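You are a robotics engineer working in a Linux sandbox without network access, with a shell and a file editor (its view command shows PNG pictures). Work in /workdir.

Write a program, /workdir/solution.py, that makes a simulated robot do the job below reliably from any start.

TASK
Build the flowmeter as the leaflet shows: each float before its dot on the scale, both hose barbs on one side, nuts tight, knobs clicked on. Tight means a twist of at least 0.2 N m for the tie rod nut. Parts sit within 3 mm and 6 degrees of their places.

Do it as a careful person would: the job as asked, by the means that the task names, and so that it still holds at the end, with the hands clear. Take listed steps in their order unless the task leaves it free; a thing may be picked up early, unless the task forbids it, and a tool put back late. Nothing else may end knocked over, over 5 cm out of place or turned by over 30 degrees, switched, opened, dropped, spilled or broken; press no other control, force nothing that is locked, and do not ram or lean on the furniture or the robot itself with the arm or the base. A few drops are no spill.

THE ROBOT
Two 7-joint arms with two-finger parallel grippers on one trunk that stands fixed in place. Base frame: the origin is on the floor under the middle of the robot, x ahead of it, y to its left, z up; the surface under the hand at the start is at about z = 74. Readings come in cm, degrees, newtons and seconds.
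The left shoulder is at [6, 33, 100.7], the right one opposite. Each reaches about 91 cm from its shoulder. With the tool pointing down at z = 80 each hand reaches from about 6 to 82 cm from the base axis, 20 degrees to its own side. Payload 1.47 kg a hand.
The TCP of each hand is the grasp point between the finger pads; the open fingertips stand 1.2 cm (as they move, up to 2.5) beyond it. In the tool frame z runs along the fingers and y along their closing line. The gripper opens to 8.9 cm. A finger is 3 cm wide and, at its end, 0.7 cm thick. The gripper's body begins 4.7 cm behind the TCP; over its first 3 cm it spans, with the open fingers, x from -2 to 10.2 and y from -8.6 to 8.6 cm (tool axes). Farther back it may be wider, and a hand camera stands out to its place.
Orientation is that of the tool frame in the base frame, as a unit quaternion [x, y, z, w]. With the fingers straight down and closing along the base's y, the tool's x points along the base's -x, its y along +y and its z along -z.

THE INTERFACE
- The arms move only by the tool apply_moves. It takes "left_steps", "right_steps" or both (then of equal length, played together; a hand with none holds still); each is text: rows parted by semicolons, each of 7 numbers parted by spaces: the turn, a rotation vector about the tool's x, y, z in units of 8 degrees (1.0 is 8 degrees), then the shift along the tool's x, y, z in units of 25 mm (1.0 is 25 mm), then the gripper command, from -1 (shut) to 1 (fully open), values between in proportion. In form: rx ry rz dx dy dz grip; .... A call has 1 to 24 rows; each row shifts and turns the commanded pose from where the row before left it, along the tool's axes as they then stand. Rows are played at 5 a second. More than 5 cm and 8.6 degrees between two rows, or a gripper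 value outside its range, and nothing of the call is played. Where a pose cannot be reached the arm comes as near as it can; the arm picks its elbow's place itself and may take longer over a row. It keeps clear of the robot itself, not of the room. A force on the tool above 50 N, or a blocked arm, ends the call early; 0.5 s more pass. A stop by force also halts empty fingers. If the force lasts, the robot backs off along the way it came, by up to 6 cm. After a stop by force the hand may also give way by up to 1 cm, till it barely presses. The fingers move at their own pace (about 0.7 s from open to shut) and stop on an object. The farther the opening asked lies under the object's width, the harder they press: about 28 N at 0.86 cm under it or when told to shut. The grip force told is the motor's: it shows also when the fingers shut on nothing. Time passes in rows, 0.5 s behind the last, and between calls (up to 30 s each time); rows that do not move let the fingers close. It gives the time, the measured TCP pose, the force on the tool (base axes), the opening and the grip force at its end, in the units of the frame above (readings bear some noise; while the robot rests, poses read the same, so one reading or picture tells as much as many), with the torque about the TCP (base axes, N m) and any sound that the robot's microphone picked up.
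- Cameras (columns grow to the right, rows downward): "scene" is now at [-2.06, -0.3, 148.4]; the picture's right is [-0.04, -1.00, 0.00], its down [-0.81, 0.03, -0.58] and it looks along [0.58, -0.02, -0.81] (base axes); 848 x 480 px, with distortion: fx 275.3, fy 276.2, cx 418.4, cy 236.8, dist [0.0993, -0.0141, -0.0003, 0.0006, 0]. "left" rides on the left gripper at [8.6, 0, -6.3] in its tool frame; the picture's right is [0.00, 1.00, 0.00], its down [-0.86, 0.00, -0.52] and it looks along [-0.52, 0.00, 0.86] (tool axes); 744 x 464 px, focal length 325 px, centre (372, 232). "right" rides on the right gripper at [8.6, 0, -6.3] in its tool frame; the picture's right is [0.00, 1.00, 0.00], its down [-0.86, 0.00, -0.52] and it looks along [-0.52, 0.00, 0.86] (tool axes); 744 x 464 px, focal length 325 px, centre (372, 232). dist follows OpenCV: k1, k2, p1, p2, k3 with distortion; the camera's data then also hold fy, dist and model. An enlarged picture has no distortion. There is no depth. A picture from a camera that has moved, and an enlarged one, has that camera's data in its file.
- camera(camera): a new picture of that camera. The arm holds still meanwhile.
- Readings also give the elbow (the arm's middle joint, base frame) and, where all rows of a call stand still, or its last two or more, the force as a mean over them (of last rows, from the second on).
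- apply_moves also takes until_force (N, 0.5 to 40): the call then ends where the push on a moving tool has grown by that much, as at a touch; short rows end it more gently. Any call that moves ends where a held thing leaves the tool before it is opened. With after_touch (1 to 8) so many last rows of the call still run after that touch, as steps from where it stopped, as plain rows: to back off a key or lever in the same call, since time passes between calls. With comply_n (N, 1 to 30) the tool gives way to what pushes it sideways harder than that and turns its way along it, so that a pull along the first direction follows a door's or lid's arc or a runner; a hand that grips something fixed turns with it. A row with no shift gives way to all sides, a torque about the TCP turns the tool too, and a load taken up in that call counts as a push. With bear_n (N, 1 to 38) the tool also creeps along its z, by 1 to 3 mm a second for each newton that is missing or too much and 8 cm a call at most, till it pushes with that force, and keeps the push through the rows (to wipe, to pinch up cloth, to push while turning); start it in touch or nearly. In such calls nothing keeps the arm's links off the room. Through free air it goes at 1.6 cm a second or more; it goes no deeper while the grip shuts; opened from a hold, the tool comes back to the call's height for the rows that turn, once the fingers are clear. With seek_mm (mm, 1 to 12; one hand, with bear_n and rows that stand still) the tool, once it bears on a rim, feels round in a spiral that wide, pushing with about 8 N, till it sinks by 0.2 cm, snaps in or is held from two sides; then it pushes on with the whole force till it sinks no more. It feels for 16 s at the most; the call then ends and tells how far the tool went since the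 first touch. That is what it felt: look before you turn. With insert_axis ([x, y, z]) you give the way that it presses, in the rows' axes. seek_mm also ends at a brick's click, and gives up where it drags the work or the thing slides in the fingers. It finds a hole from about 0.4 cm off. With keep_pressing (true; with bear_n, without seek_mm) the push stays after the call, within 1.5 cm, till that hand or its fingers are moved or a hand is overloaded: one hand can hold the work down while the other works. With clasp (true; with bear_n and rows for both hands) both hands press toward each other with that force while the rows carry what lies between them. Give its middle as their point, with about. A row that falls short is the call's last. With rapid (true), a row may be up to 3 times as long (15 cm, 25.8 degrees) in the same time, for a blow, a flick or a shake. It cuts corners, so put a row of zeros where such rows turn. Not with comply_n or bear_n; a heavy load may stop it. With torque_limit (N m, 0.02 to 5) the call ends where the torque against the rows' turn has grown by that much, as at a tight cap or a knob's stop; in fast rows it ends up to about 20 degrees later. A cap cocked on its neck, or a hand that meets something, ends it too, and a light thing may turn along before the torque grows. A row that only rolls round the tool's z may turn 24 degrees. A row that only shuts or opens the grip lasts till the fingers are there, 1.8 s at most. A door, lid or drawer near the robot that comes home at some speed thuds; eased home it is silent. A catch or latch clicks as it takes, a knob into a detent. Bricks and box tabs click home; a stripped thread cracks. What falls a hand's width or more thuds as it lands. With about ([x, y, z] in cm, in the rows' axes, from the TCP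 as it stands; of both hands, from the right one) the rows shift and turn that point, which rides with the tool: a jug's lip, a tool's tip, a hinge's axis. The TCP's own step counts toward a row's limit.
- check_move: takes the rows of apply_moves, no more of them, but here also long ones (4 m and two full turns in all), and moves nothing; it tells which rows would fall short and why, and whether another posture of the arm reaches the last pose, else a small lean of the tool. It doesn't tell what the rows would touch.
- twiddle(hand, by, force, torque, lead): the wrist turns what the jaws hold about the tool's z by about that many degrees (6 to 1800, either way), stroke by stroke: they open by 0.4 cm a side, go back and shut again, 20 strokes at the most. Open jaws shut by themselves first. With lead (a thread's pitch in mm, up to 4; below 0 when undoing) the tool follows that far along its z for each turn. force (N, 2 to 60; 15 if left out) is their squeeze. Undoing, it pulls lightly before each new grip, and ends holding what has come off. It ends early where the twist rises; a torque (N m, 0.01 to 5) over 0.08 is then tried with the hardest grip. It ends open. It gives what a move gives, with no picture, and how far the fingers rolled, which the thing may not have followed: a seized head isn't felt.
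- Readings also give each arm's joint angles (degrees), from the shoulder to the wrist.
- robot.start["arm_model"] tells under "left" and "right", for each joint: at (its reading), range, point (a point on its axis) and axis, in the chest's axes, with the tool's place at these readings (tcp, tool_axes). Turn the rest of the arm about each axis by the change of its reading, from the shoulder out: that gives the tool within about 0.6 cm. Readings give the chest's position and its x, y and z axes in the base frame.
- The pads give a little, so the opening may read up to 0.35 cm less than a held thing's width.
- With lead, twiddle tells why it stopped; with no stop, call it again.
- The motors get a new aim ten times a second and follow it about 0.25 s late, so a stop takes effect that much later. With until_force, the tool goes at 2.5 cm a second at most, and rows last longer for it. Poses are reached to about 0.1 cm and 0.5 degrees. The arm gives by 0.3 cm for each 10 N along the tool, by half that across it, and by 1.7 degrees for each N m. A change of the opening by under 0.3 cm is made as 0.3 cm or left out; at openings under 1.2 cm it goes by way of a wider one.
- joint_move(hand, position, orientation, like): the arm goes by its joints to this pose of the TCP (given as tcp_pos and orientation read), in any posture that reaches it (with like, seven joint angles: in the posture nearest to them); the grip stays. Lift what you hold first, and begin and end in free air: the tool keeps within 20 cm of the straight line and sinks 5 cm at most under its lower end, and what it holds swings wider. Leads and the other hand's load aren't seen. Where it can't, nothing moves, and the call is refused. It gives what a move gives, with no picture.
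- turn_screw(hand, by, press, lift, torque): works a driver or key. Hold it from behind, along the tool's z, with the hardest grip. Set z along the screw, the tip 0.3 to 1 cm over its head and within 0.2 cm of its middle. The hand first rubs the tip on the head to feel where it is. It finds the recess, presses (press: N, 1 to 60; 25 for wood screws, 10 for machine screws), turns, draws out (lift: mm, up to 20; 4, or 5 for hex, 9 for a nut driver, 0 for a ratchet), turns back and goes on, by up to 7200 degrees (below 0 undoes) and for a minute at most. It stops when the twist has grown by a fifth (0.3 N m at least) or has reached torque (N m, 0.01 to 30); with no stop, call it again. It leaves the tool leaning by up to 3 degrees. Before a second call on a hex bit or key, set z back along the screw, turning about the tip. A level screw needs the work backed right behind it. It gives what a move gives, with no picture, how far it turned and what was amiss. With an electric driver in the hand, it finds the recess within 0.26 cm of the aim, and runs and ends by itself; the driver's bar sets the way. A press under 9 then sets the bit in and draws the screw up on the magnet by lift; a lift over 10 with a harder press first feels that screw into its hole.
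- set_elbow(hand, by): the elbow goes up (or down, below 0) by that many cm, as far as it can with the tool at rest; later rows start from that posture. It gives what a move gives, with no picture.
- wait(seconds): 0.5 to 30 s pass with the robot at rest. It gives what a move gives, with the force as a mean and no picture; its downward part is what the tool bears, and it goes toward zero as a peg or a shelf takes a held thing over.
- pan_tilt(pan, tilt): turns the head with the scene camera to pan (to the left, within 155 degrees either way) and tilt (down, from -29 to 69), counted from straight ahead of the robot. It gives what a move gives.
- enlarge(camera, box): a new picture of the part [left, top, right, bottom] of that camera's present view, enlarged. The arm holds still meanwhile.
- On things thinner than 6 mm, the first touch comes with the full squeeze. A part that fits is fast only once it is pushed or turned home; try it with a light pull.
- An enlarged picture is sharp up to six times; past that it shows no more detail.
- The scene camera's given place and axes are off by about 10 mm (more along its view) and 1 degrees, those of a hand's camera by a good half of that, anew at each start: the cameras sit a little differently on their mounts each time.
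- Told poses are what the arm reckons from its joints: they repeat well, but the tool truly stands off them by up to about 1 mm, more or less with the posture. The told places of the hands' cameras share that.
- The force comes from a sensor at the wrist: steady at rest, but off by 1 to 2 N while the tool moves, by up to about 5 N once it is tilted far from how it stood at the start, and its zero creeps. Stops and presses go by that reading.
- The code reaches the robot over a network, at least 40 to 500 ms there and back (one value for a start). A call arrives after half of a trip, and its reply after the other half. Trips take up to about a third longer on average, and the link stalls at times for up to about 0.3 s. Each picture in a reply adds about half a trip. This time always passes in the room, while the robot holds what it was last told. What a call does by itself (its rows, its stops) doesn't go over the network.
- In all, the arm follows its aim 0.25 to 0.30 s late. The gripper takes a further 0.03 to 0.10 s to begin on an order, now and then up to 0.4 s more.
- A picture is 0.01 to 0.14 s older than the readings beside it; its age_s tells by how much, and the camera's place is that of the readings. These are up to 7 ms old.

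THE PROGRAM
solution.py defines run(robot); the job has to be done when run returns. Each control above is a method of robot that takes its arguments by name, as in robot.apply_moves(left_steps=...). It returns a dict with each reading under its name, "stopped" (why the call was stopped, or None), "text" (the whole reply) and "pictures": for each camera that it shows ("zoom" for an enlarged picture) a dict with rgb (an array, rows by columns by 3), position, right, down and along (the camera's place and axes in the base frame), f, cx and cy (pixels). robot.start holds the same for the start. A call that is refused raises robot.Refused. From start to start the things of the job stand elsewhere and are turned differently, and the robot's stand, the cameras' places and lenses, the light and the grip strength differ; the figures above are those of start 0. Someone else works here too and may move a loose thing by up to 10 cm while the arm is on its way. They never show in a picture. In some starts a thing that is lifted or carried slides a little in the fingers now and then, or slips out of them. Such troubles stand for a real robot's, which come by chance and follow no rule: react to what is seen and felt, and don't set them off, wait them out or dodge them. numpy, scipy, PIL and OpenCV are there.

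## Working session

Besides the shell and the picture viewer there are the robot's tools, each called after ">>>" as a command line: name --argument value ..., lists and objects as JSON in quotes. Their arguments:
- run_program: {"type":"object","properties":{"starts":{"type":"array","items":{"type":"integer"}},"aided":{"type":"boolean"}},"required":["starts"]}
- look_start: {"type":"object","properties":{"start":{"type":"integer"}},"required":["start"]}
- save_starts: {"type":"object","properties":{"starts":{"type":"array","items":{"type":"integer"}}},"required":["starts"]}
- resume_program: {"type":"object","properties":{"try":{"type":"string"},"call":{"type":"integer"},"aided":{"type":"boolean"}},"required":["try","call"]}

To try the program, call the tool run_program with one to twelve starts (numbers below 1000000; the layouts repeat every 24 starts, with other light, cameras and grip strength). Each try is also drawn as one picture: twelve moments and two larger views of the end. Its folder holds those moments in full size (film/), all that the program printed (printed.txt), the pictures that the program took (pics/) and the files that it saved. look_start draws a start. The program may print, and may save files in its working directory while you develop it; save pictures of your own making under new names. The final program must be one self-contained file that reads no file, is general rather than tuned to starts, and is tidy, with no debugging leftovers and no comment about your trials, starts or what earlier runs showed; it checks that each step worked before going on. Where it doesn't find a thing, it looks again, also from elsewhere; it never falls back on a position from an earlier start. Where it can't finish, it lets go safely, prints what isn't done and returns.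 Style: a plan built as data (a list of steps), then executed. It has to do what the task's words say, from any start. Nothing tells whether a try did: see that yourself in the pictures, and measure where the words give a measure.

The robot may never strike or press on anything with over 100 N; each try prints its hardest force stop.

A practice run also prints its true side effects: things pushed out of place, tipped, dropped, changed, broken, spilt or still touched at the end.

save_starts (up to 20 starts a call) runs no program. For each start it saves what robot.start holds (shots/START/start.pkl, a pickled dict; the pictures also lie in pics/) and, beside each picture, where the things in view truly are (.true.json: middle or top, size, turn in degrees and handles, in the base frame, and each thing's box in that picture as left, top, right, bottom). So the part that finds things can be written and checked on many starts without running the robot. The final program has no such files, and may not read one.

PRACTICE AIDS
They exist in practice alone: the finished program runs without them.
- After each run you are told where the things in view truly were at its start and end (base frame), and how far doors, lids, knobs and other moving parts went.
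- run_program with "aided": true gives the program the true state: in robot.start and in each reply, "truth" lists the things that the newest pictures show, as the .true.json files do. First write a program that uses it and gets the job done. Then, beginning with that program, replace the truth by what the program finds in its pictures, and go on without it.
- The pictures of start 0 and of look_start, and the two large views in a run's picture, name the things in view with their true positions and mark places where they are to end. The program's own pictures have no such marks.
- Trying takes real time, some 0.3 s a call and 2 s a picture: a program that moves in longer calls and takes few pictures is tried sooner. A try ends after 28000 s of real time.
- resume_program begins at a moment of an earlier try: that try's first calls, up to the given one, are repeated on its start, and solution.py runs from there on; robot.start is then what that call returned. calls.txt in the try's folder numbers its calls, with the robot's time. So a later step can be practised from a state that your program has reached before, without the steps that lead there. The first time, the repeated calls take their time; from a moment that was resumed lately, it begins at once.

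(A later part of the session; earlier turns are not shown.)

```bash
cd /workdir && sed -n 261,502p src/06* && cat src/07*
```

```text
    def distances(spots):
        return np.linalg.norm(spots - start, axis=1), np.linalg.norm(spots - end, axis=1)

    def hand_over(spots):
        """For each spot: the hand's pose over it, at height zero, and a posture that is near that."""
        gone, left = distances(spots)
        stage = np.round(199 * np.clip((gone / (gone + left) - 0.12) / 0.68, 0, 1)).astype(int)
        poses = swing[stage]
        veer = heading_of(spots - chain.shoulder) - heading_of(poses[:, :3, 3] - chain.shoulder)
        veer = wrap(veer) * np.minimum(np.minimum(stage, 199 - stage) / 50, 1)
        poses[:, :3, 3] = 0
        return flats(spots, veer) @ poses, postures[stage]

    spots = GROUND.reshape(*GROUND_SHAPE, 3)[::2, ::2].reshape(-1, 3) * (1, 1, 0)
    spots = spots[sum(distances(spots)) < np.linalg.norm(end - start) + 45]
    poses, wide = hand_over(spots)[0], Relief(space.cloud, 2.5)
    poses[:, 2, 3] = wide.lift(poses, points[np.unique(np.round(points / 2.5), axis=0, return_index=True)[1]])
    wrists = carry(poses, [-WRIST * Z])[:, 0] - chain.shoulder
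    tolls = (1 + 0.4 * (poses[:, 2, 3] - poses[:, 2, 3].min()) + 6 * (wide.at(spots) > TABLE + 0.5)
             + (np.maximum(14 - space.bench.inland(spots), 0) / 4) ** 2
             + (np.maximum(np.linalg.norm(wrists, axis=1) - FULL_STRETCH + 7, 0) / 1.5) ** 2
             + (np.maximum(28 - np.linalg.norm(wrists[:, :2], axis=1), 0) / 2) ** 2)
    line = cheapest_way(spots, tolls, start, end)
    poses, seeds = hand_over(line)
    heights = Relief(space.cloud, 1.25).lift(poses, points) + 1.5
    heights[[0, -1]] = np.maximum(heights[[0, -1]], (arm.aim[2, 3], goal[2, 3]))
    ramps = 2 * np.linalg.norm(line[1] - line[0]) * np.abs(np.arange(len(line))[:, None] - np.arange(len(line)))
    poses[:, 2, 3] = (heights - ramps).max(1)
    postures, strain = chain.solve(poses, seeds)
    if np.isinf(strain).any() or np.abs(np.diff(postures, axis=0)).max() > 20 or any(
            space.arm_gap(chain, posture) < 1.5 for posture in postures[::6]):
        return None
    return [[poses[0]], list(poses[1:]), [goal]]


def tow(rod, bearing, length):
    """How the base moves when the rod at x = rod is drawn along a straight way: the rest follows like a trailer."""
    lag = np.degrees(2 * np.arctan(np.tan(np.radians(bearing / 2)) * np.exp(-length / 16.5)))
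    return flat(rod, 0, 0, bearing) @ shift(length * np.sign(rod)) @ turn(Z, -lag) @ shift(-rod)


TOW_LENGTHS = np.arange(2, 21, 2)
TOWS = grid(RODS, range(-105, 106, 15), TOW_LENGTHS)
TOW_MOTIONS = np.array([tow(*row) for row in TOWS])
FOOTPRINT = Box((-11, 11), (-5, 5), (-1, 1))


class Planner:
    """Chooses hands, holds and poses. It avoids hand poses near the shunned ones, which have led to setbacks."""

    def __init__(self, bench, arms):
        self.bench, self.arms, self.shunned = bench, arms, []

    def space(self, *without):
        return Space(self.bench, self.arms, without)

    def nearest_arm(self, point):
        return min(self.arms, key=lambda arm: np.linalg.norm(arm.chain.shoulder - point))

    def transfer(self, thing, goal, asides=(0,)):
        """The best way for one hand to bring a thing to a goal, or None."""
        space, start, end = self.space(thing), Site.of_thing(thing), Site.of_goal(goal, thing.kind)
        foot = max(TABLE, carry(thing.pose, thing.kind.shape.cloud)[:, 2].min())
        floors = foot + LEDGES if thing.fallen or any(asides) else [TABLE]
        ways = [way for floor, aside in grid(floors, asides) for way in grips(thing, goal, floor, aside)]
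        best, bound, options = None, 25.0, []
        if not ways:
            return None
        for arm in self.arms:
            rated = []
            for site, column in ((start, 2), (end, 3)):
                poses = np.concatenate([way[column] for way in ways])
                cuts = np.cumsum([len(way[column]) for way in ways])[:-1]
                rated.append(zip(*(np.split(values, cuts) for values in (poses, *site.rate(arm, poses, self.shunned)))))
            options += [(way[0] + 0.4 * arm.parked, arm, way[1], *ends) for way, *ends in zip(ways, *rated)]
        options.sort(key=lambda option: option[0] + option[3][2].min() + option[4][2].min())
        for cost, arm, hold, picks, places in options:
            if cost + picks[2].min() + places[2].min() >= bound:
                break
            placing, place = end.cheapest(space, arm, *places, bound - cost - picks[2].min())
            if place is not None:
                picking, pick = start.cheapest(space, arm, *picks, bound - cost - placing)
                if pick is not None:
                    bound = cost + placing + picking
                    best = Transfer(bound, arm, thing, hold, pick, place, goal)
        return best

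    def placing(self, arm, goal):
        """The best pose in which a hand lets go of its load at a goal, or None."""
        poses, site = goal.poses @ inverse(arm.load.pose), replace(Site.of_goal(goal, arm.load.kind), least_gap=-0.25)
        poses = poses[lean_of(poses) < goal.lean + 10]
        if len(poses):
            return site.cheapest(self.space(), arm, poses, *site.rate(arm, poses, self.shunned), np.inf)[1]
        return None

    def lookout(self, arm, point, suits=None):
        """A pose of the hand for a close look at a point. suits tells which directions from it to the eye will do."""
        poses = np.concatenate([frame(point + height * Z) @ SPINS @ turn(Y, 180 + pitch) @ shift(z=-2.5)
                                for pitch, height in grid((-30, -15, 0, 15, 30), (2.5, 6))])
        if suits:
            poses = poses[suits(unit((poses @ MOUNT)[:, :3, 3] - point))]
        site = Site(arm.opening, 0.0, point, 35, 0.8)
        _, pose = site.cheapest(self.space(), arm, poses, *site.rate(arm, poses, self.shunned + [arm.aim]), np.inf)
        if pose is None:
            raise Setback("there is no room for a close look")
        return pose

    def dragging(self, thing):
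        """How shut fingertips on a thing may drag it away from what hems it in: the arm, its pose and the way."""
        space, cloud = self.space(thing), carry(thing.pose, thing.kind.shape.cloud)
        way = max(DRAGS, key=lambda way: min(8, self.bench.inland(thing.middle + way)) / 2 + sum(
            space.gap(thing.kind.shape, frame(share * way) @ thing.pose, cloud[:, 2].min() + 0.2)
            for share in (0.1, 0.2, 0.4, 0.7, 1)))
        amid = np.linalg.norm((cloud - thing.middle)[:, :2], axis=1) < thing.kind.shape.high[0] + 0.1
        top = np.append(thing.middle[:2], cloud[amid, 2].max())
        poses = np.concatenate([frame(top + ahead * unit(way)) @ SPINS @ turn(Y, 180 + pitch) @ shift(z=-fingertip(0))
                                for ahead, pitch in grid((0, 0.4, 0.9), (0, 15, -15, 30, -30))])
        site, options = Site(0.0, LOOK_HEIGHT, top, 15), []
        for arm in self.arms:
            postures, costs = site.rate(arm, poses, self.shunned)
            costs += site.rate(arm, frame(way) @ poses, ())[1] + 2 * np.abs(poses[:, :3, 1] @ unit(way))
            options.append((*site.cheapest(space, arm, poses, postures, costs, 30.0), arm))
        _, pose, arm = min(options, key=lambda option: option[0])
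        if pose is None:
            raise Setback(f"there is no way to get at the {thing.kind.name}")
        return arm, pose, way

    # -- halts on the table

    def halts(self, thing, stance, arms, keep_out=np.zeros((0, 3)), drop=0.0):
        """Goals on bare parts of the table where a thing may be put down, the handiest for these arms first."""
        bench, shape = self.bench, thing.kind.shape
        spots = GROUND[bench.bare & (bench.inland(GROUND) > 3)][::5]
        headings = range(0, 360 if stance == 90 or not thing.kind.round else 1, 30)
        poses = np.array([resting(thing.kind, stance, 0, 0, heading) for heading in headings])
        length = (shape.high - shape.middle) * (Z if thing.kind.round else X)
        spine = carry(poses, shape.middle + np.outer(spaced(-1, 1, 3 / length.sum()), length)) + spots[:, None, None]
        taken = cKDTree(np.vstack([bench.cloud([thing])[::3], keep_out])[:, :2])
        room = np.minimum(taken.query(spine[..., :2])[0] - shape.high[1], bench.inland(spine) - 2).min(-1)
        costs = 0.3 * np.maximum(0, 8 - room.max(1)) ** 1.5 + 0.02 * np.linalg.norm(spots - thing.middle, axis=1)
        for arm in arms:
            costs += ((np.linalg.norm((spots - arm.chain.shoulder)[:, :2], axis=1) - 50) / 12) ** 2
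        costs[room.max(1) < 2] = np.inf
        for _ in range(8):
            if np.isfinite(costs).any():
                best = np.argmin(costs)
                costs[np.linalg.norm(spots - spots[best], axis=1) < 6] = np.inf
                roomy = shift(*spots[best, :2], drop) @ poses[room[best] >= np.clip(room[best].max() - 1, 2, 4)]
                yield Goal(np.concatenate([spun(thing.kind, pose) for pose in roomy]), firm=not drop)

    def detour(self, thing, goal):
        """A transfer on the table after which a part can be brought to its goal, or None."""
        now, was = stance_of(thing.pose), thing.pose
        arms = [self.nearest_arm(point) for point in (thing.middle, goal.poses[0, :3, 3])]
        asides = next((asides for asides in ((0,), (-1, 1))
                       if self.transfer(thing, Goal(spun(thing.kind, was)), asides)), None)
        if thing.kind in PLATES or not asides:
            return None
        for stance in [now] if any(asides) else {0: [0], 90: [90, 0], 180: [90, 180]}[now]:
            drop = 0.7 * (stance != now and thing.kind in SMALL)
            for halt in self.halts(thing, stance, arms, drop=drop):
                options, groups = [], min(6, len(halt.poses)) if stance == 90 or not thing.kind.round else 1
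                for poses in np.array_split(halt.poses, groups):
                    if first := self.transfer(thing, replace(halt, poses=poses), asides):
                        thing.pose = shift(z=-drop) @ first.place @ first.hold
                        second = self.transfer(thing, goal)
                        thing.pose = was
                        if second or now == 180 or any(asides):
                            options.append((first.cost + (second.cost if second else 25), first))
                if options:
                    return min(options, key=lambda option: option[0])[1]
        return None

    def clearing(self, thing, toward, keep_out):
        """A transfer that takes a thing off the ground that is to be kept free, or None."""
        arms = [self.nearest_arm(point) for point in (thing.middle, toward)]
        transfers = (self.transfer(thing, halt) for halt in self.halts(thing, stance_of(thing.pose), arms, keep_out))
        return next(filter(None, transfers), None)

    # -- drawing the base within reach

    def remoteness(self, poses):
        """For poses of the base: a cost for its rods, columns and slots being far from the arms that serve them."""
        def beyond(points, reach, source=None):
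            away = [np.linalg.norm((carry(poses, points) - arm.chain.shoulder)[..., :2], axis=-1)
                    for arm in ([self.nearest_arm(source.middle)] if source else self.arms)]
            return (np.maximum(np.min(away, axis=0) - reach, 0) ** 2).sum(-1)

        return (beyond(grid(RODS, [0], [0]), 61.5) + beyond(grid(COLUMNS, [0], [0]), 72, self.bench.one(RACK))
                + beyond(grid([0], (-SLOT, SLOT), [0]), 64, self.bench.one(STAND)))

    def tow_series(self, base):
        """Series of one or two rows of TOWS that are worth their effort, the best first, with the things they sweep."""
        others = [thing for thing in self.bench.things if thing is not base and not thing.on]
        outlines = [1.5 * np.unique(np.round(carry(thing.pose, thing.kind.shape.cloud) * (1, 1, 0) / 1.5), axis=0)
                    for thing in others]
        points, firsts = np.vstack(outlines) + TABLE * Z, np.cumsum([0] + [len(outline) for outline in outlines[:-1]])
        tolls = np.array([5 if thing.kind.colour else 12 if thing.kind is BLOCK else 1e4 for thing in others])

        def gaps(poses):
            return np.minimum.reduceat(FOOTPRINT.distance(carry(inverse(poses), points)), firsts, axis=-1)

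        def onward(pose, swept):
            """For each tow from a pose: where the base ends, the things swept by then, and the cost of both."""
            poses = pose @ TOW_MOTIONS
            over_the_rim = self.bench.inland(carry(poses, FOOTPRINT.surface(30))).min(1) < 1.5
            hits = np.column_stack([gaps(poses) < margins, over_the_rim]).reshape(-1, len(TOW_LENGTHS), len(others) + 1)
            hits = np.logical_or.accumulate(hits, axis=1).reshape(len(poses), -1)
            swept = swept | hits[:, :-1]
            return poses, swept, self.remoteness(poses) + swept @ tolls + 1e4 * hits[:, -1]

        margins = np.minimum([10 if thing.kind is LEAFLET else 2.5 for thing in others], gaps(base.pose) - 0.5)
        series, efforts, worth = [], 3 + 0.1 * TOWS[:, 2], self.remoteness(base.pose) - 3
        for first, (pose, swept, cost) in enumerate(zip(*onward(base.pose, False))):
            if swept @ tolls + efforts[first] < worth and cost < 1e4:
                _, both, costs = onward(pose, swept)
                second = np.argmin(costs + efforts)
                series += [(cost + efforts[first], [first], swept),
                           (costs[second] + efforts[first] + efforts[second], [first, second], both[second])]
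        return [(TOWS[rows], [thing for thing, hit in zip(others, swept) if hit])
                for cost, rows, swept in sorted(series, key=lambda entry: entry[0]) if cost < worth]

    def course(self, base):
        """The next tow that brings the base nearer, or None if there is no need or no way."""
        space = self.space()
        for tows, swept in self.tow_series(base)[:20]:
            rod = Thing(ROD, base.pose @ shift(tows[0, 0]))
            way = carry(base.pose @ tow(*tows[0]), tows[0, 0] * X) - rod.pose[:3, 3]
            poses = np.concatenate([begin for _, _, begin, _ in grips(rod, Goal(spun(ROD, rod.pose), lean=50))])
            site, options = replace(Site.of_thing(rod), raised=ROD_LOOK_HEIGHT), []
            for arm in self.arms:
                postures, costs = site.rate(arm, poses, self.shunned)
                costs += site.rate(arm, shift(*way) @ poses, ())[1]
                options.append((*site.cheapest(space, arm, poses, postures, costs, 30.0), arm))
            _, grip, arm = min(options, key=lambda option: option[0])
            if grip is not None:
                passed = [base.pose]
                for x, bearing, length in tows:
                    passed += [passed[-1] @ tow(x, bearing, part) for part in spaced(0, length, 2)]
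                ground = carry(np.array(passed), FOOTPRINT.surface(2.0) * (1.1, 1.2, 0)).reshape(-1, 3)
                return Course(*tows[0], arm, grip, swept, ground)
        return None


# ---------------------------------------------------------------- the arms

class Link:
    """The robot's controls, its latest readings and the sounds that it has heard."""

    def __init__(self, robot):
        self.robot, self.readings, self.sounds = robot, dict(robot.start), ""

    def call(self, control, **arguments):
        try:
            reply = getattr(self.robot, control)(**arguments)
        except self.robot.Refused as refusal:
            raise Setback(f"{control} was refused: {refusal}") from refusal
        self.readings.update(reply)
        self.sounds += str(reply.get("heard", ""))
        return reply

    def clicked(self):
        return "snap" in self.sounds or "click" in self.sounds


class Arm:
    """One arm with its gripper and camera."""

    def __init__(self, link, side):
        self.link, self.side = link, side
        start = link.readings
        self.chain = Chain(start["arm_model"][side],
                           frame(start["chest position"], np.transpose(start["chest axes"])))
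        self.mount, self.table, self.lens = MOUNT, None, None
        self.aim, self.opening = self.pose, FULL_OPENING  # what it was last told
        self.load = None   # the thing in the fingers, posed in the tool frame
        self.tries = 0     # how often the load has been taken to a seat
        self.perch = None  # the height from which the hand went down to work
        self.parked = False

    def read(self, name):
        return np.array(self.link.readings[f"{self.side}_{name}"], float)

    @property
    def pose(self):
        return frame(self.read("tcp_pos"), Rotation.from_quat(self.read("orientation")).as_matrix())

    @property
    def posture(self):
        return self.read("joint angles")

    @property
    def width(self):
        return float(self.read("width"))

    def holds(self, kind):
        """Whether the fingers have stopped on a thing of that kind's width."""
        return kind.width - min(0.35, kind.width / 2) < self.width < kind.width + 0.25

    def play(self, targets, **options):
        """Moves by one row to each target. Tells why it was stopped, if it was."""
        for first in range(0, len(targets), 24):
            rows = []
            for target in targets[first:first + 24]:
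                change, self.aim = inverse(self.aim) @ target, target
                row = *rotation_vector(change) / 8, *change[:3, 3] / 2.5, 2 * self.opening / FULL_OPENING - 1
                rows.append(" ".join(f"{number:.6f}" for number in row))
            try:
                stopped = self.link.call("apply_moves", **{f"{self.side}_steps": ";".join(rows)}, **options)["stopped"]
            except Setback:
                self.aim = self.pose
                raise
            if stopped:
                self.aim = self.pose
                return stopped
        return None

    def rows_along(self, poses, step):
        """Evenly spaced targets from the present aim through the poses."""
        poses = [self.aim, *poses]
        marks = np.cumsum([0] + [max(np.divide(apart(a, b), (step, 8))) + 1e-9 for a, b in zip(poses, poses[1:])])
        places = np.interp(spaced(0, marks[-1], 1)[1:], marks, np.arange(len(poses)))
        return [between(poses[k], poses[k + 1], place - k)
                for place, k in zip(places, np.minimum(places.astype(int), len(poses) - 2))]

    def follow(self, *legs, step=4.5):
        """Moves through free air along legs of poses, with a short halt at each corner."""
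        start, targets = self.aim, []
        for leg in legs:
            if len(leg) > 1 or max(np.divide(apart(self.aim, leg[0]), (0.05, 0.3))) > 1:
                targets += [self.aim] * bool(targets) + self.rows_along(leg, step)
                self.aim = targets[-1]
        self.aim = start
        stopped = self.play(targets)
        distance, angle = apart(self.aim, self.pose)
        self.aim = self.pose
        if stopped or distance > 0.7 or angle > 3:
            raise Setback(f"the {self.side} hand did not arrive: {stopped or 'it fell short'}")

    def rise(self, height):
        self.follow([shift(z=height) @ self.aim], step=0.6)

    def back_off(self):
        """Lifts the hand straight up to where it came down from."""
        perch, self.perch = self.perch, None
        if perch and perch > self.aim[2, 3]:
            self.rise(perch - self.aim[2, 3])

    def settle(self, goal, point):
        """Goes to a pose, and trims what is left of the error at a point that rides with the tool."""
        self.follow([goal], step=1.5)
        for _ in range(3):
            error = carry(goal, point) - carry(self.pose, point)
            if np.linalg.norm(error[:2]) < 0.055:
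                break
            self.play([shift(*error[:2]) @ self.aim])

    def feel(self, goal, force, step):
        """Moves until the push on the tool has grown by that force. Tells whether it did."""
        return bool(self.play(self.rows_along([goal], step), until_force=force))

    def grip(self, opening):
        self.opening = opening
        self.play([self.aim])

    def raise_elbow(self):
        """Brings the elbow back up if it has wandered to a side."""
        if abs(self.posture[2]) > 30:
            self.link.call("set_elbow", hand=self.side, by=25)
            self.aim = self.pose

    def camera_at(self, pose):
        return Camera(pose @ self.mount, *self.lens)

    def snap(self, point=None, span=None):
        """A picture: the whole of the camera's view, or enlarged to show span cm around a point."""
        if point is None:
            picture = Picture(self.link.call("camera", camera=self.side)["pictures"][self.side], self.table)
            self.table, self.lens = picture.table, (picture.f, picture.centre, picture.size)
            return picture
        camera = self.camera_at(self.pose)
        half = camera.size * np.clip(span * camera.scale(point) / camera.size[1], 1 / 6, 1) / 2
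        middle = np.clip(camera.project(point), half, camera.size - half)
        box = [int(round(edge)) for edge in (*(middle - half), *(middle + half))]
        return Picture(self.link.call("enlarge", camera=self.side, box=box)["pictures"]["zoom"], self.table)

    def look(self, point=None, span=None):
        """A new view, with the fingers in its way."""
        picture = self.snap(point, span)
        return View(picture, self.pose @ self.mount, [(fingers(round(self.width, 2)), self.pose)])

    def held(self):
        """The load as a list of (shape, pose) pairs."""
        return [(self.load.kind.shape, self.pose @ self.load.pose)] if self.load else []

    def calibrate(self):
        """Finds how the camera sits on the hand from the look of the fingers. Gives a wide view, taken first."""
        wide, pose, width = self.snap(), self.pose, self.width
        self.mount, _ = calibrate([(wide, width)])
        for opening in (3.5, 2.5, 4.5):
            self.grip(opening)
            close = self.snap(carry(self.pose, 1.2 * Z), 5.5)
            self.mount, support = calibrate([(wide, width), (close, self.width)])
            if support > 0.6:
                return View(wide, pose @ self.mount, [(fingers(width), pose)])
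        self.mount = MOUNT
        raise Setback(f"the {self.side} camera does not show the fingers clearly")
```

```bash
cd /workdir && cat src/08* src/10*
```

```text
# ---------------------------------------------------------------- moving about, and looking for things

HIGH = TABLE + 32
NEARBY = spaced(-2, 2, 0.2)


class Cell:
    """The two arms at the bench. One of them works while the other is parked."""

    def __init__(self, robot):
        self.link = Link(robot)
        self.arms = [Arm(self.link, side) for side in ("left", "right")]
        self.bench = Bench()
        self.planner = Planner(self.bench, self.arms)
        self.ahead = robot.start["head pan, tilt"][0]
        self.watch = None  # where the latest work was done

    def carriers(self):
        return [arm for arm in self.arms if arm.load]

    def travel(self, arm, goal, opening=None):
        """Takes a hand to a pose by a free way, once the other one is parked. An empty one gets that opening."""
        for other in self.arms:
            if other is not arm:
                self.park(other)
        arm.parked, arm.perch = False, None
        self.move_over(arm, goal, arm.opening if arm.load or opening is None else opening)
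        arm.perch = goal[2, 3]

    def move_over(self, arm, goal, opening):
        space = self.planner.space()
        distance, angle = apart(arm.aim, goal)
        widest = arm.load.kind.width if arm.load else max(opening, arm.opening)
        if distance < 2.5 and angle < 9 and space.under_way(goal, widest, arm.load) > 0.3:
            arm.opening = opening
            arm.follow([goal], step=1.5)
            return
        arm.raise_elbow()
        legs = arm.load and low_route(space, arm, goal) or plan_route(space, arm, goal, widest)
        log("route", len(legs[1]), [round(leg[-1][2, 3] - TABLE, 1) for leg in legs]) if arm.load else None  # DEV
        arm.opening = opening
        arm.follow(*legs, step=2.0 if arm.load else 4.5)

    def park(self, arm):
        if not arm.parked:
            bearing = self.ahead + 80 * np.sign(arm.chain.shoulder[1])
            spot = flat(*arm.chain.shoulder[:2], HIGH, bearing) @ shift(42) @ turn(X, 180)
            self.move_over(arm, spot, arm.opening)
            arm.parked = True

    def viewpoints(self, arm):
        """Poses over the table from which the hand's camera looks down."""
        poses = np.array([flat(*arm.chain.shoulder[:2], height, bearing) @ shift(reach) @ turn(Y, -lean) @ turn(X, 180)
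                          for bearing, reach, lean, height in grid(range(-120, 121, 15), (28, 40, 52, 64), (10, 40),
                                                                   [HIGH])])
        poses = poses[self.bench.inland(poses[:, :3, 3] + 22 * unit(poses[:, :3, 0] * (1, 1, 0))) > 0]
        return poses[arm.chain.solve(poses)[1] < 1.5] if len(poses) else poses

    def survey(self, done, near=None, views=(), limit=7):
        """Looks at the table from one place after another, most of all near a point, until done(views) holds."""
        views, cells = list(views), GROUND.reshape(*GROUND_SHAPE, 3)[::4, ::4].reshape(-1, 3)
        for count in range(limit + 1):
            if views:
                self.bench.update(views)
            if (result := done(views)) or count == limit:
                return result
            reach = np.min([np.linalg.norm((cells - arm.chain.shoulder)[:, :2], axis=1) for arm in self.arms], axis=0)
            worth = (reach < 88) * np.clip(1 + self.bench.inland(cells) / 12, 0, 1)
            if near is not None:
                worth *= 0.01 + np.exp(-0.5 * (np.linalg.norm((cells - near)[:, :2], axis=1) / 12) ** 2)
            for view in views:
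                seen = view.lookup(view.colours, cells) * (view.scale(cells) > 5)
                worth *= np.select([seen == TAN, seen > 0], [0.05, 0.5], 1)
            options = []
            for arm in self.carriers() or self.arms:
                clear = ~arm.camera_at(np.eye(4)).silhouette([(fingers(1.5), np.eye(4))], 10)
                for pose in self.viewpoints(arm):
                    camera = arm.camera_at(pose)
                    gain = worth @ (camera.lookup(clear, cells) * np.clip(camera.scale(cells) - 5, 0, 3))
                    fresh = all(np.linalg.norm(camera.eye - view.eye) > 9 for view in views)
                    options.append((gain * fresh * (1 - 0.2 * arm.parked), arm, pose))
            _, arm, pose = max(options, key=lambda option: option[0], default=(0, None, None))
            if arm is None:
                raise Setback("the table is not in sight")
            self.travel(arm, pose, 1.5)
            views.append(arm.look().behind(arm.held()))

    def look_at(self, arm, point, suits=None):
        """A wide view from near a point, and from another side than the earlier ones."""
        self.planner.shunned.append(self.planner.lookout(arm, point, suits))
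        self.travel(arm, self.planner.shunned[-1], 2.5)
        return arm.look()

    def study(self, kind, view, point):
        """Measures from two more sides a fallen round part that a view shows toward a point. Gives it, or None."""
        arm, (colour, height), close = self.planner.nearest_arm(point), kind.beacon, []
        for reach in (height, 0):
            back, earlier = view.eye - point, view
            points = point + grid(NEARBY, NEARBY, spaced(-2.5, 2.5 + reach, 0.2)) @ [X, Y, back / back[2]]
            focus = np.maximum(points.mean(0), (-np.inf, -np.inf, TABLE + height))
            view = self.look_at(arm, focus, lambda ways: angle_between(ways, back) > 30)
            point = crossing([earlier, view], colour, self.bench.decoys(kind), points)
            if point is None:
                return None
            close.append(arm.look(point, 7 if kind.colour else 24))
        others = placed(thing for thing in self.bench.near(point) if thing.on or not thing.kind.colour)
        found = fit_fallen([view.behind(others) for view in close], kind, point)
        log("study", kind.name, found, carry(found.pose, kind.shape.middle), round(angle_between(found.pose[:3, 2], Z)), told(self, kind))  # DEV
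        return self.bench.add_fallen(kind, found.pose) if found.support > 0.6 else None

    def search(self, kind, limit=7):
        """Looks for one more thing of a kind, first where the latest work was done. Gives it, or None."""
        known, tried, near = self.bench.loose(kind), [], self.watch
        among_things = kind.round and near is not None and not self.carriers()

        def found(views):
            loose = self.bench.loose(kind)
            if len(loose) > len(known):
                return next(thing for thing in loose if thing not in known)
            points = self.bench.suspects(views[-1], kind) if among_things and views else []
            points = [point for point in points if all(np.linalg.norm(point - other) > 2.5 for other in tried)]
            for point in sorted(points, key=lambda point: np.linalg.norm((point - near)[:2]))[:2]:
                tried.append(point)
                with suppress(Setback):
                    if thing := self.study(kind, views[-1], point):
                        return thing
            return None

        views = []
        if among_things:
            with suppress(Setback):
                views.append(self.look_at(self.planner.nearest_arm(near), np.append(near[:2], TABLE + 14)))
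        return self.survey(found, near, views, limit)

    def accounted_for(self, kind):
        """Whether all things of a kind are known: loose, in a hand or built in."""
        return self.bench.count(kind) + sum(arm.load.kind is kind for arm in self.carriers()) >= STOCK[kind]

    def need(self, kind):
        """The loose things of a kind, searched for if none is known."""
        if not self.bench.loose(kind) and not self.search(kind):
            self.bench.forget(*(thing for thing in self.bench.things if thing.lost and thing.kind.round))
            raise Setback(f"no {kind.name} is to be found")
        return self.bench.loose(kind)

    def refit(self, thing, views, doubt=FLAT_DOUBT, pivot=None):
        """Measures a large thing anew in close views. If they do not show it there, it counts as lost."""
        others = [other for other in self.bench.near(thing.middle) if thing not in (other, other.on)]
        found = fit([view.behind(placed(others)) for view in views], self.bench.whole(thing), thing.pose, doubt,
                    (0, 0, 0.15, 0.25, 0.25, 0), pivot, tries=2)
        log("refit", thing.kind.name, found, inverse(thing.pose) @ found.pose)  # DEV
        if found.support < 0.45 or found.tested < 100:
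            thing.lost = True
            raise Setback(f"the {thing.kind.name} is not where it was")
        self.bench.move(thing, found.pose)

    def neighbours(self, thing):
        """What a thing stands on and what else stands there, as (shape, pose) pairs."""
        return placed(other for other in self.bench.things if other is not thing and thing.on in (other, other.on))

    def inspect(self, arm, thing):
        """Measures a thing from above before it is taken. Gives it as it is now known."""
        kind = thing.kind
        if kind.colour and not thing.on and not thing.fallen:
            return self.identify(arm, thing)
        wide = arm.look()
        if thing.on or not kind.round:
            self.refit(thing.on or thing, [wide])
        if kind.round:
            others, top = self.neighbours(thing), carry(thing.pose, kind.zone[1] * Z)
            found = fit([wide.behind(others), arm.look(top, 6).behind(others)], kind.shape, thing.pose,
                        (0.5, 0.5, 0, 0, 0, 0), (0, 0, 0.05, 1.5, 1.5, 2 * thing.fallen), frame(thing.middle))
            log("inspect", kind.name, found, inverse(thing.pose) @ found.pose)  # DEV
            if found.support < 0.55:
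                self.bench.forget(thing)
                raise Setback(f"the {kind.name} is not where it was")
            thing.pose = found.pose
        return thing

    def identify(self, arm, thing):
        """Tells which small part on the bare table is under the hand, and how it rests."""
        view, middle = arm.look(thing.middle, 11), thing.middle
        seen = [(other, hull) for other, hull in self.bench.note_small(view)
                if other.kind.colour == thing.kind.colour and np.linalg.norm(other.middle - middle) < 4]
        if seen:
            other, hull = min(seen, key=lambda pair: np.linalg.norm(pair[0].middle - middle))
            kind, found = examine(view, other, hull)
            log("examine", kind and kind.name, found, found and found.pose, told(self, thing.kind))  # DEV
            if found and found.support > 0.55:
                other.kind, other.pose = kind, found.pose
                return other
        self.bench.forget(*self.bench.small_at(middle))
        if fallen := self.study(thing.kind, view, middle):
            return fallen
        self.bench.things.append(replace(thing, lost=True))
        raise Setback(f"the {thing.kind.name} is not where it was")


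# ---------------------------------------------------------------- the plan

@dataclass
class Step:
    name: str
    skill: callable
    seat: Seat = None


ATTEMPTS = 12
PLAN = [
    Step("look round", Builder.look_round),
    Step("base within reach", Builder.draw_near),
    *(Step(f"seal cup {n}", Builder.install, Seat(CUP, (x, 0, FLOOR), DECK, DECK, drop=0.35, firm=False))
      for n, x in enumerate(COLUMNS, 1)),
    *(Step(f"flow tube {n}", Builder.install, Seat(TUBE, (x, 0, 2.6), 4.5, 4.5, into=CUP, lean=40))
      for n, x in enumerate(COLUMNS, 1)),
    *(Step(f"float {n}", Builder.drop_float, Seat(None, (x, 0, 5.2), 13.1, 13.1, 0.85, TUBE, 7.3, firm=False, push=5))
      for n, x in enumerate(COLUMNS, 1)),
    *(Step(f"float stop {n}", Builder.install, Seat(STOP, (x, 0, 12.4), 13.1, 13.1, 0.45, TUBE))
      for n, x in enumerate(COLUMNS, 1)),
    Step("tube guard", Builder.install, Seat(GUARD, (0, -SLOT, FLOOR), DECK, DECK, lean=50, push=4)),
    Step("scale plate", Builder.install, Seat(SCALE, (0, SLOT, FLOOR), DECK, DECK, lean=50, push=4)),
    Step("valve block", Builder.install, Seat(BLOCK, (0, 0, SHOULDER), ROD_TOP, SHOULDER, lean=40, push=6)),
    *(Step(f"nut {n}", Builder.screw_on, Seat(NUT, (x, 0, 15.7), ROD_TOP, ROD_TOP, drop=0.7, lean=1, push=4))
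      for n, x in enumerate(RODS, 1)),
    *(Step(f"knob {n}", Builder.click_on, Seat(KNOB, (x, 0, 16.15), 17.1, 16.5, into=BLOCK, drop=0.35, lean=1))
      for n, x in enumerate(COLUMNS, 1)),
    Step("stand back", Builder.stand_back),
]


def carry_out(builder, step):
    """Does a step, and begins it anew after each setback. Tells whether it is done."""
    builder.planner.shunned = []
    mark(builder, step)  # DEV
    for attempt in range(ATTEMPTS):
        try:
            if attempt:
                builder.recover()
            if step.seat is None:
                step.skill(builder)
                return True
            if not builder.bench.occupant(step.seat):
                step.skill(builder, step.seat)
            builder.confirm(step.seat)
            return True
        except Setback as setback:
            print(f"{step.name}: {setback}")
    return False


def run(robot):
    builder = Builder(robot)
    steps = begin(builder, PLAN)  # DEV
    for number, step in enumerate(steps):
        if not carry_out(builder, step):
            builder.give_up()
            print("Not done:", ", ".join(step.name for step in PLAN[number:]))
            return
    print("The flowmeter is built.")
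```

```bash
cd /workdir && cat src/09*
```

```text
# ---------------------------------------------------------------- taking, placing and fastening

SEARCH = ((0, 0), (0.12, 0), (-0.12, 0), (0, 0.12), (0, -0.12), (0.24, 0), (-0.24, 0))
NUT_PITCH_MM, NUT_TORQUE_NM = 1.25, 0.3
PLATE_TILT, PLATE_PLAY = 8.0, 1.3
KNOB_PRESS = 34.0


class Handler(Cell):
    """Takes things up and puts them down. Whatever goes wrong raises Setback."""

    def fetch(self, things, *planners):
        """Takes one of the things after a close look, by the first planner that finds a transfer. Gives that."""
        def choose(things):
            for planner in planners:
                if transfers := list(filter(None, map(planner, things))):
                    return min(transfers, key=lambda transfer: transfer.cost)
            if things[0].kind.round:
                self.drag_out(things[0])
            raise Setback(f"there is no way to move the {kind.name}")

        kind, shunned = things[0].kind, len(self.planner.shunned)
        transfer = choose(things)
        for _ in range(4):
            arm, self.watch = transfer.arm, transfer.thing.middle
            self.planner.shunned.append(transfer.pick)
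            self.travel(arm, shift(z=LOOK_HEIGHT) @ transfer.pick, kind.opening)
            thing = self.inspect(arm, transfer.thing)
            del self.planner.shunned[shunned:]
            if thing.kind is not kind:
                raise Setback(f"what seemed a {kind.name} is a {thing.kind.name}")
            transfer = choose([thing])
            log("plan", transfer)  # DEV
            distance, angle = apart(arm.aim, shift(z=LOOK_HEIGHT) @ transfer.pick)
            if transfer.arm is arm and distance < 2.5 and angle < 17:
                self.grasp(transfer)
                return transfer
        raise Setback(f"no hold on the {kind.name} is settled on")

    def drag_out(self, thing):
        """Bears on a part that cannot be taken with the shut fingertips, and drags it toward open ground."""
        thing.lost = True
        arm, pose, way = self.planner.dragging(thing)
        log("drag", thing.kind.name, arm.side, pose, way)  # DEV
        self.planner.shunned.append(pose)
        self.travel(arm, shift(z=2.5) @ pose, 0.0)
        self.bench.forget(thing)
        self.watch = thing.middle + way
        if arm.feel(shift(z=-0.8) @ pose, 3, 0.2):
            arm.play(arm.rows_along([frame(way) @ arm.aim], 0.3), bear_n=3)
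            arm.aim = arm.pose

    def close_on(self, arm, pose, kind):
        """Comes straight down to a pose and shuts the fingers on a thing of that kind."""
        self.planner.shunned.append(pose)
        opening = arm.opening
        arm.follow([shift(z=arm.perch - pose[2, 3] - 1) @ pose], step=1.5)
        if arm.feel(pose, 6, 0.4):
            raise Setback(f"the fingers met something on their way down to the {kind.name}")
        arm.settle(pose, fingertip(kind.width) * Z)
        arm.grip(0.0)
        log("grip", kind.name, arm.width, arm.read("gripper_force"), arm.read("force"))  # DEV
        if not arm.holds(kind):
            arm.grip(opening)
            raise Setback(f"the fingers did not close on the {kind.name}")

    def grasp(self, transfer):
        arm, kind = transfer.arm, transfer.thing.kind
        if self.planner.space(transfer.thing).at_work(transfer.pick, kind.opening) < 0.4:
            arm.grip(kind.release)
        if kind.colour or transfer.thing.fallen:
            self.bench.forget(transfer.thing)
        self.close_on(arm, transfer.pick, kind)
        origin = (inverse(arm.pose) @ transfer.pick @ transfer.hold)[:3, 3] * (1, 0, 1)
        arm.load, arm.tries = Thing(kind, frame(origin, transfer.hold[:3, :3])), 0
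        self.bench.forget(transfer.thing)
        stopped = arm.feel(shift(z=LOOK_HEIGHT if transfer.thing.on else 2.0) @ arm.aim, 15, 0.5)
        self.check_load(arm)
        if stopped:
            self.let_go(arm).on = transfer.thing.on
            raise Setback(f"the {kind.name} does not come away")

    def check_load(self, arm):
        if not arm.holds(arm.load.kind):
            raise Setback(f"the {arm.load.kind.name} has slipped out of the fingers")

    def measure_hold(self, arm, views):
        """Finds how the load sits in the fingers, where it may have slid down. A rubber cup is squashed there."""
        kind, rigid = arm.load.kind, arm.pose @ arm.load.pose
        squash = np.diag([1, (arm.width + 0.03) / (2 * CUP.shape.high[1]), 1, 1]) if kind is CUP else np.eye(4)
        views = [view.behind(placed(thing for thing in self.bench.things if thing.kind is BASE or thing.seat))
                 for view in views]
        pivot = frame(carry(arm.pose, (fingertip(kind.width) - 0.7) * Z), rigid[:3, :3])

        def search(sunk, along, up, angle, tries):
            found = fit(views, kind.shape, shift(z=-sunk) @ rigid @ squash, (along, 0, up, 0, angle, 0),
                        (0, 0.05, 0, 0.7, 0, 0.3 * (not kind.round)), pivot, tries)
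            log("hold", kind.name, found, inverse(rigid @ squash) @ found.pose)  # DEV
            return found

        best = prefer(search(0, 0.3, 0.3, 4, 3), search(0.5, 0.6, 1.0, 8, 6), 0.03)
        if best.support < 0.65:
            best = prefer(best, search(0, 1.0, 1.2, 20, 6), 0.03)
        if best.support < 0.35:
            raise Setback(f"the {kind.name} does not show in the fingers")
        arm.load.pose = inverse(arm.pose) @ best.pose @ inverse(squash)

    def find_mouth(self, base, seat, view):
        """Where the mouth of the cup or tube at a seat is."""
        taker = next(thing for thing in self.bench.riders(base)
                     if thing.kind is seat.into and thing.seat and thing.seat.place[0] == seat.place[0])
        found = fit([view.behind(self.neighbours(taker))], taker.kind.shape, taker.pose, (0.3, 0.3, 0, 0, 0, 0))
        log("mouth", taker.kind.name, found, inverse(taker.pose) @ found.pose)  # DEV
        if found.support < 0.35:
            raise Setback(f"the {taker.kind.name} does not show in its place")
        return carry(found.pose, taker.kind.shape.high[2] * Z)

    def take_aim(self, arm, goal, target):
        """Holds the load just above its target and measures both. Gives the target as corrected."""
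        kind, across = arm.load.kind, target[:3, 1]
        aside = 4.0 * (kind is BLOCK and goal.seat is not None)
        sideways = aside * across * np.sign(across @ (arm.chain.shoulder - target[:3, 3]))
        self.travel(arm, frame(sideways + goal.hover * Z) @ target @ inverse(arm.load.pose))
        self.check_load(arm)
        near_end = 0 if kind.round else (kind.shape.high[0] - 1) * np.sign(arm.load.pose[0, 0])
        views = [arm.look(), arm.look(carry(arm.pose @ arm.load.pose, near_end * X) - sideways / 2, 7 + aside)]
        if kind not in PLATES:
            self.measure_hold(arm, views)
        if goal.seat:
            base, views = self.bench.one(BASE), [view.behind(arm.held()) for view in views]
            on_base = inverse(base.pose) @ target
            self.refit(base, views)
            target = base.pose @ on_base
            if goal.seat.into in (CUP, TUBE):
                target[:2, 3] = self.find_mouth(base, goal.seat, views[1])[:2]
        return target

    def lead_in(self, arm, goal, target):
        """Starts a plate in its slot, corner first, however it has slid or swung in the fingers. Tells if it did.

        The corner feels for the deck beside the slot, dips into the slot and feels for its end. That tells how the
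        plate hangs, so that it can be turned level.
        """
        plate = arm.load
        end = np.sign(carry(inverse(plate.pose), fingertip(0) * Z)[0])
        to_corner = shift(end * plate.kind.shape.high[0])
        slot_end = target @ shift(z=goal.entry) @ to_corner

        def corner():
            return (inverse(slot_end) @ arm.pose @ plate.pose @ to_corner)[:3, 3]

        def hold_corner(aside, height):
            tilted = slot_end @ shift(-end * PLATE_PLAY, aside, height) @ turn(Y, end * PLATE_TILT)
            arm.settle(tilted @ inverse(plate.pose @ to_corner), (plate.pose @ to_corner)[:3, 3])

        hold_corner(0.55 * np.sign(goal.seat.place[1]), 1.8)
        if not arm.feel(shift(z=-3.0) @ arm.aim, 3, 0.13):
            raise Setback(f"the {plate.kind.name} does not touch the base where it should")
        log("  square", corner(), arm.read("force"))  # DEV
        plate.pose = inverse(arm.pose) @ shift(z=-corner()[2]) @ arm.pose @ plate.pose
        arm.rise(0.5)
        hold_corner(0, 0.4)
        if arm.feel(shift(z=-0.9) @ arm.aim, 3, 0.12):
            log("  lead-in stopped", corner())  # DEV
            return False
        if not arm.feel(frame(2.2 * PLATE_PLAY * end * slot_end[:3, 0]) @ arm.aim, 2.5, 0.12):
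            log("  lead-in found no end", corner())  # DEV
            return False
        log("  lead-in", corner(), end, arm.read("force"), arm.read("moment"))  # DEV
        beyond, _, depth = corner()
        swung = np.degrees((beyond - 0.1 * end) / plate.kind.shape.high[2])
        pivot = slot_end @ shift(z=depth)
        if arm.feel(pivot @ turn(Y, -end * PLATE_TILT - swung) @ inverse(pivot) @ arm.aim, 4, 0.15):
            log("  levelling stopped", corner())  # DEV
            return False
        plate.pose = inverse(arm.pose) @ shift(z=pivot[2, 3] - (arm.pose @ plate.pose)[2, 3]) @ arm.pose @ plate.pose
        return True

    def insert(self, arm, goal, target):
        """Feels the load down to the target, giving way where it wedges. Tells whether it got there."""
        tool = target @ inverse(arm.load.pose)
        if np.linalg.norm((tool - arm.aim)[:2, 3]) > 0.6:
            arm.follow([shift(z=goal.hover) @ tool], step=1.5)
        at_rest = arm.read("force")
        if arm.load.kind not in PLATES or not goal.seat:
            arm.settle(shift(z=goal.entry + 0.45) @ tool, arm.load.pose[:3, 3])
        elif not self.lead_in(arm, goal, target):
            return False
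        tip = arm.load.pose[:3, 3]
        height = carry(arm.pose, tip)[2] - target[2, 3]
        for _ in range(4):
            arm.feel(shift(z=-height - 0.3 * goal.firm) @ arm.aim, goal.push, 0.12)
            self.check_load(arm)
            height, push = carry(arm.pose, tip)[2] - target[2, 3], (arm.read("force") - at_rest) * (1, 1, 0)
            log("  felt", carry(arm.pose, tip) - target[:3, 3], arm.read("force") - at_rest)  # DEV
            if height < goal.slack or height > goal.entry - 0.3 or np.linalg.norm(push) < 1:
                break
            arm.play([frame(0.07 * unit(push)) @ arm.aim])
        return height < goal.slack

    def deliver(self, arm, goal):
        """Lowers the load into its place at a goal, and keeps hold of it. Gives the pose that it was aimed at."""
        place = self.planner.placing(arm, goal)
        if place is None:
            raise Setback(f"there is no way to bring the {arm.load.kind.name} to its place")
        self.planner.shunned.append(place)
        target, self.watch = place @ arm.load.pose, place[:3, 3]
        for along, across in SEARCH:
            target = self.take_aim(arm, goal, target)
            if self.insert(arm, goal, frame(along * np.cross(place[:3, 1], Z) + across * place[:3, 1]) @ target):
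                return target
            arm.back_off()
        raise Setback(f"the {arm.load.kind.name} does not go in")

    def let_go(self, arm):
        """Opens the fingers and lifts them clear. Gives the thing as it is thought to stand."""
        thing = Thing(arm.load.kind, arm.pose @ arm.load.pose)
        arm.load = None
        self.bench.things.append(thing)
        arm.grip(thing.kind.release)
        arm.rise(3.0)
        return thing

    def set_down(self, arm, halt):
        self.deliver(arm, halt)
        thing = self.let_go(arm)
        thing.pose = shift(z=TABLE - carry(thing.pose, thing.kind.shape.cloud)[:, 2].min()) @ thing.pose

    def put_away(self, arm):
        """Sets the load down on a free spot, the way up that it is held."""
        held = Thing(arm.load.kind, arm.pose @ arm.load.pose)
        upright = frame(rotation=arm.load.pose[:3, :3])
        for halt in self.planner.halts(held, stance_of(FINGERS_DOWN @ upright), [arm]):
            if self.planner.placing(arm, halt) is not None:
                return self.set_down(arm, halt)
        raise Setback(f"there is no room to put down the {held.kind.name}")

    def recover(self):
        """Gets the hands clear after a setback, and looks for whatever has gone missing."""
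        slipped = None
        for arm in self.arms:
            if arm.load and not arm.holds(arm.load.kind):
                slipped, arm.load, self.watch = arm.load.kind, None, arm.pose[:3, 3]
            arm.back_off()
        for kind in STOCK:
            if kind is slipped or not self.accounted_for(kind):
                self.search(kind)
        for arm in self.carriers():
            if arm.tries != 1 and arm.load.kind not in PLATES:
                self.put_away(arm)

    def give_up(self):
        """Frees the hands and parks them, as far as that can be done."""
        for arm in self.arms:
            with suppress(Setback):
                arm.back_off()
                if arm.load and arm.holds(arm.load.kind):
                    self.put_away(arm)
            with suppress(Setback):
                if arm.load:
                    arm.feel(shift(z=TABLE - arm.aim[2, 3]) @ arm.aim, 3, 0.4)
                    self.let_go(arm)
                self.park(arm)


class Builder(Handler):
    """The skills that the plan's steps name. Each one checks its work and raises Setback if it has failed."""

    def look_round(self):
        """Calibrates the hands' cameras and finds the things of the job."""
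        views = [arm.calibrate() for arm in self.arms if arm.mount is MOUNT]
        self.survey(lambda _: all(map(self.accounted_for, STOCK)) and self.bench.dots, views=views)
        self.need(BASE)

    def draw_near(self):
        """Draws the base within easy reach by its tie rods, first moving aside whatever is in the way."""
        for _ in range(14):
            base, = self.need(BASE)
            course = self.planner.course(base)
            if course is None:
                break
            if course.in_the_way:
                clearing = partial(self.planner.clearing, toward=base.middle, keep_out=course.ground)
                transfer = self.fetch(course.in_the_way[:1], clearing)
                self.set_down(transfer.arm, transfer.goal)
            else:
                self.tow(base, course)

    def tow(self, base, course):
        arm, rod, on_base, self.watch = course.arm, course.rod * X, inverse(base.pose) @ course.grip, base.middle
        log("tow", course.rod, course.bearing, course.length, arm.side, lean_of(course.grip))  # DEV
        self.travel(arm, shift(z=ROD_LOOK_HEIGHT) @ course.grip, ROD.opening)
        self.refit(base, [arm.look()])
        self.close_on(arm, base.pose @ on_base, ROD)
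        start = arm.pose
        way = carry(base.pose @ tow(course.rod, course.bearing, course.length), rod) - carry(base.pose, rod)
        try:
            stopped = arm.feel(frame(way) @ arm.aim, 25, 0.45)
        finally:
            self.bench.move(base, base.pose @ tow(course.rod, course.bearing, apart(start, arm.pose)[0]))
            arm.grip(ROD.release)
        arm.back_off()
        self.refit(base, [arm.look()], (0.8, 0.8, 0, 0, 0, 20), base.pose @ frame(rod))
        if stopped:
            raise Setback("the base met something on its way")

    def place(self, seat):
        """Puts a part into its seat, fetching it unless a hand still holds it. Gives the arm and the part's aim."""
        for _ in range(5):
            base, = self.need(BASE)
            goal = seat_goal(seat, base.pose)
            for arm in self.carriers():
                arm.tries += 1
                return arm, self.deliver(arm, goal)
            things = self.need(seat.kind)
            transfer = self.fetch([thing for thing in things if thing.on is base] or things,
                                  partial(self.planner.transfer, goal=goal), partial(self.planner.detour, goal=goal))
            if transfer.goal is not goal:
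                self.set_down(transfer.arm, transfer.goal)
        raise Setback(f"the {seat.kind.name} does not come to stand as it should")

    def book(self, thing, seat):
        """Notes a part as built in."""
        base = self.bench.one(BASE)
        spin = heading_of(base.pose[:3, :3].T @ thing.pose[:3, 0]) if thing.kind.round else 0
        thing.pose, thing.on, thing.seat, thing.fallen = base.pose @ flat(*seat.place, spin), base, seat, False

    def sight_part(self, arm, thing):
        """Looks for a part at its seat. Tells whether it is in it, and gives its pose if it shows elsewhere nearby."""
        kind, seated = thing.kind, thing.pose
        middle = carry(seated, (kind.shape.middle if kind in FLOATS else kind.shape.high)[2] * Z)
        view = arm.look(middle, 7) if kind.round else arm.look()
        if kind in FLOATS:
            share = (view.lookup(view.picture.classify(1.5), carry(seated, kind.shape.cloud)) == kind.colour).mean()
            log("float", share)  # DEV
            return share > 0.2, None
        view, yaw = view.behind(self.neighbours(thing)), 0.5 * (not kind.round)
        best = fit([view], kind.shape, seated, (0.15, 0.15, 0.15, 0, 0, 0), (0, 0, 0, 1.5, 1.5, yaw), seated)
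        log("verify", kind.name, best, inverse(seated) @ best.pose)  # DEV
        if best.support < 0.7:
            best = prefer(best, fit([view], kind.shape, seated @ shift(z=0.7), (0.6, 0.6, 0.8, 6, 6, 0),
                                    (0, 0, 0, 0, 0, yaw), seated, 5), 0.15)
            log("wide", kind.name, best, inverse(seated) @ best.pose)  # DEV
        if best.support < 0.55:
            return False, None
        distance, angle = apart(seated, best.pose)
        return distance < 0.35 and angle < 5, best.pose

    def check_seat(self, thing):
        """As sight_part, but from other sides too if need be."""
        (base,), seat, found = self.need(BASE), thing.seat, None
        arm = min(self.arms, key=lambda arm: np.linalg.norm(arm.pose[:3, 3] - thing.middle))
        top = carry(base.pose, (*seat.place[:2], max(seat.mouth, seat.place[2] + thing.kind.shape.high[2])))
        facing = (lambda ways: np.abs(ways @ base.pose[:3, 1]) > 0.33) if thing.kind in PLATES else None
        for look in range(3):
            if look or facing or np.linalg.norm(arm.pose[:3, 3] - top) > 9:
                self.refit(base, [self.look_at(arm, top, facing)])
            sits, pose = self.sight_part(arm, thing)
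            if sits:
                return True, pose
            found = found if pose is None else pose
        return False, found

    def confirm(self, seat):
        """Checks that a part sits in its seat. If not, it counts as loose again."""
        thing = self.bench.occupant(seat)
        sits, pose = self.check_seat(thing)
        if sits:
            return
        if pose is not None:
            thing.pose, thing.seat = pose, None
            raise Setback(f"the {thing.kind.name} does not sit right")
        self.bench.forget(thing)
        found = self.search(thing.kind, limit=4)
        if found is None:
            print(f"The {thing.kind.name} was felt to go in, but it does not show clearly.")
            self.bench.things.append(thing)
        elif np.linalg.norm(found.middle - thing.middle) < 0.35 and angle_between(found.pose[:3, 2], Z) < 5:
            self.book(found, seat)
        else:
            raise Setback(f"the {thing.kind.name} has fallen off")

    def install(self, seat):
        arm, _ = self.place(seat)
        self.book(self.let_go(arm), seat)

    def drop_float(self, seat):
        """Installs the float that has the colour of the scale's dot behind that tube."""
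        if not self.survey(lambda _: self.bench.dots, self.need(SCALE)[0].middle):
            raise Setback("the dots on the scale cannot be read")
        seat = replace(seat, kind=self.bench.dots[seat.place[0]])
        if not self.accounted_for(seat.kind):
            fallen_in = Thing(seat.kind, np.eye(4))
            self.book(fallen_in, seat)
            if self.check_seat(fallen_in)[0]:
                self.bench.things.append(fallen_in)
                return
        self.install(seat)

    def screw_on(self, seat):
        """Starts a nut on its rod, centres the hand on the rod, and turns until the twist has risen."""
        arm, target = self.place(seat)
        nut, arm.load, stopped = arm.load, None, None
        log("nut hold", nut.pose)  # DEV
        for angle in (240, 1440, 1440, 1440, 1440, 1440):
            stopped = self.link.call("twiddle", hand=arm.side, by=angle, force=20, torque=NUT_TORQUE_NM,
                                     lead=NUT_PITCH_MM)["stopped"]
            arm.aim, arm.opening = arm.pose, arm.width
            log("twiddle", extra(self.link.readings), (arm.pose @ nut.pose - target)[:3, 3], arm.pose[:2, 3] - target[:2, 3])  # DEV
            if stopped or (arm.pose @ nut.pose)[2, 3] < target[2, 3] - seat.drop - 0.5:
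                break
            arm.follow([flat(*target[:2, 3], arm.aim[2, 3], heading_of(arm.aim[:3, 0])) @ turn(X, 180)])
        arm.load = nut
        thing = self.let_go(arm)
        if "twist" not in (stopped or ""):
            self.bench.forget(thing)
            raise Setback("the nut has not become tight")
        self.book(thing, seat)

    def click_on(self, seat):
        """Sets a knob on its stem and presses it with the shut fingers until it is heard to snap on."""
        self.link.sounds = ""
        arm, target = self.place(seat)
        thing = self.let_go(arm)
        thing.on = self.bench.one(BASE)
        on_top = frame(carry(target, KNOB.shape.high[2] * Z), arm.aim[:3, :3]) @ shift(z=-fingertip(0))
        arm.grip(0.0)
        arm.follow([shift(z=0.8) @ on_top], step=1.0)
        at_rest = arm.read("force")
        arm.feel(shift(z=-1.2) @ on_top, 6, 0.12)
        for _ in range(14):
            push = arm.read("force") - at_rest
            log("press", self.link.sounds, arm.pose[:3, 3] - on_top[:3, 3], push)  # DEV
            if self.link.clicked() or push[2] > KNOB_PRESS or arm.play([shift(*0.03 * push[:2], -0.3) @ arm.aim]):
                break
        arm.follow([shift(z=2.0) @ on_top], step=1.0)
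        arm.grip(KNOB.release)
        if not self.link.clicked():
            raise Setback("the knob has not clicked on")
        self.book(thing, seat)

    def stand_back(self):
        for arm in self.arms:
            self.park(arm)
```

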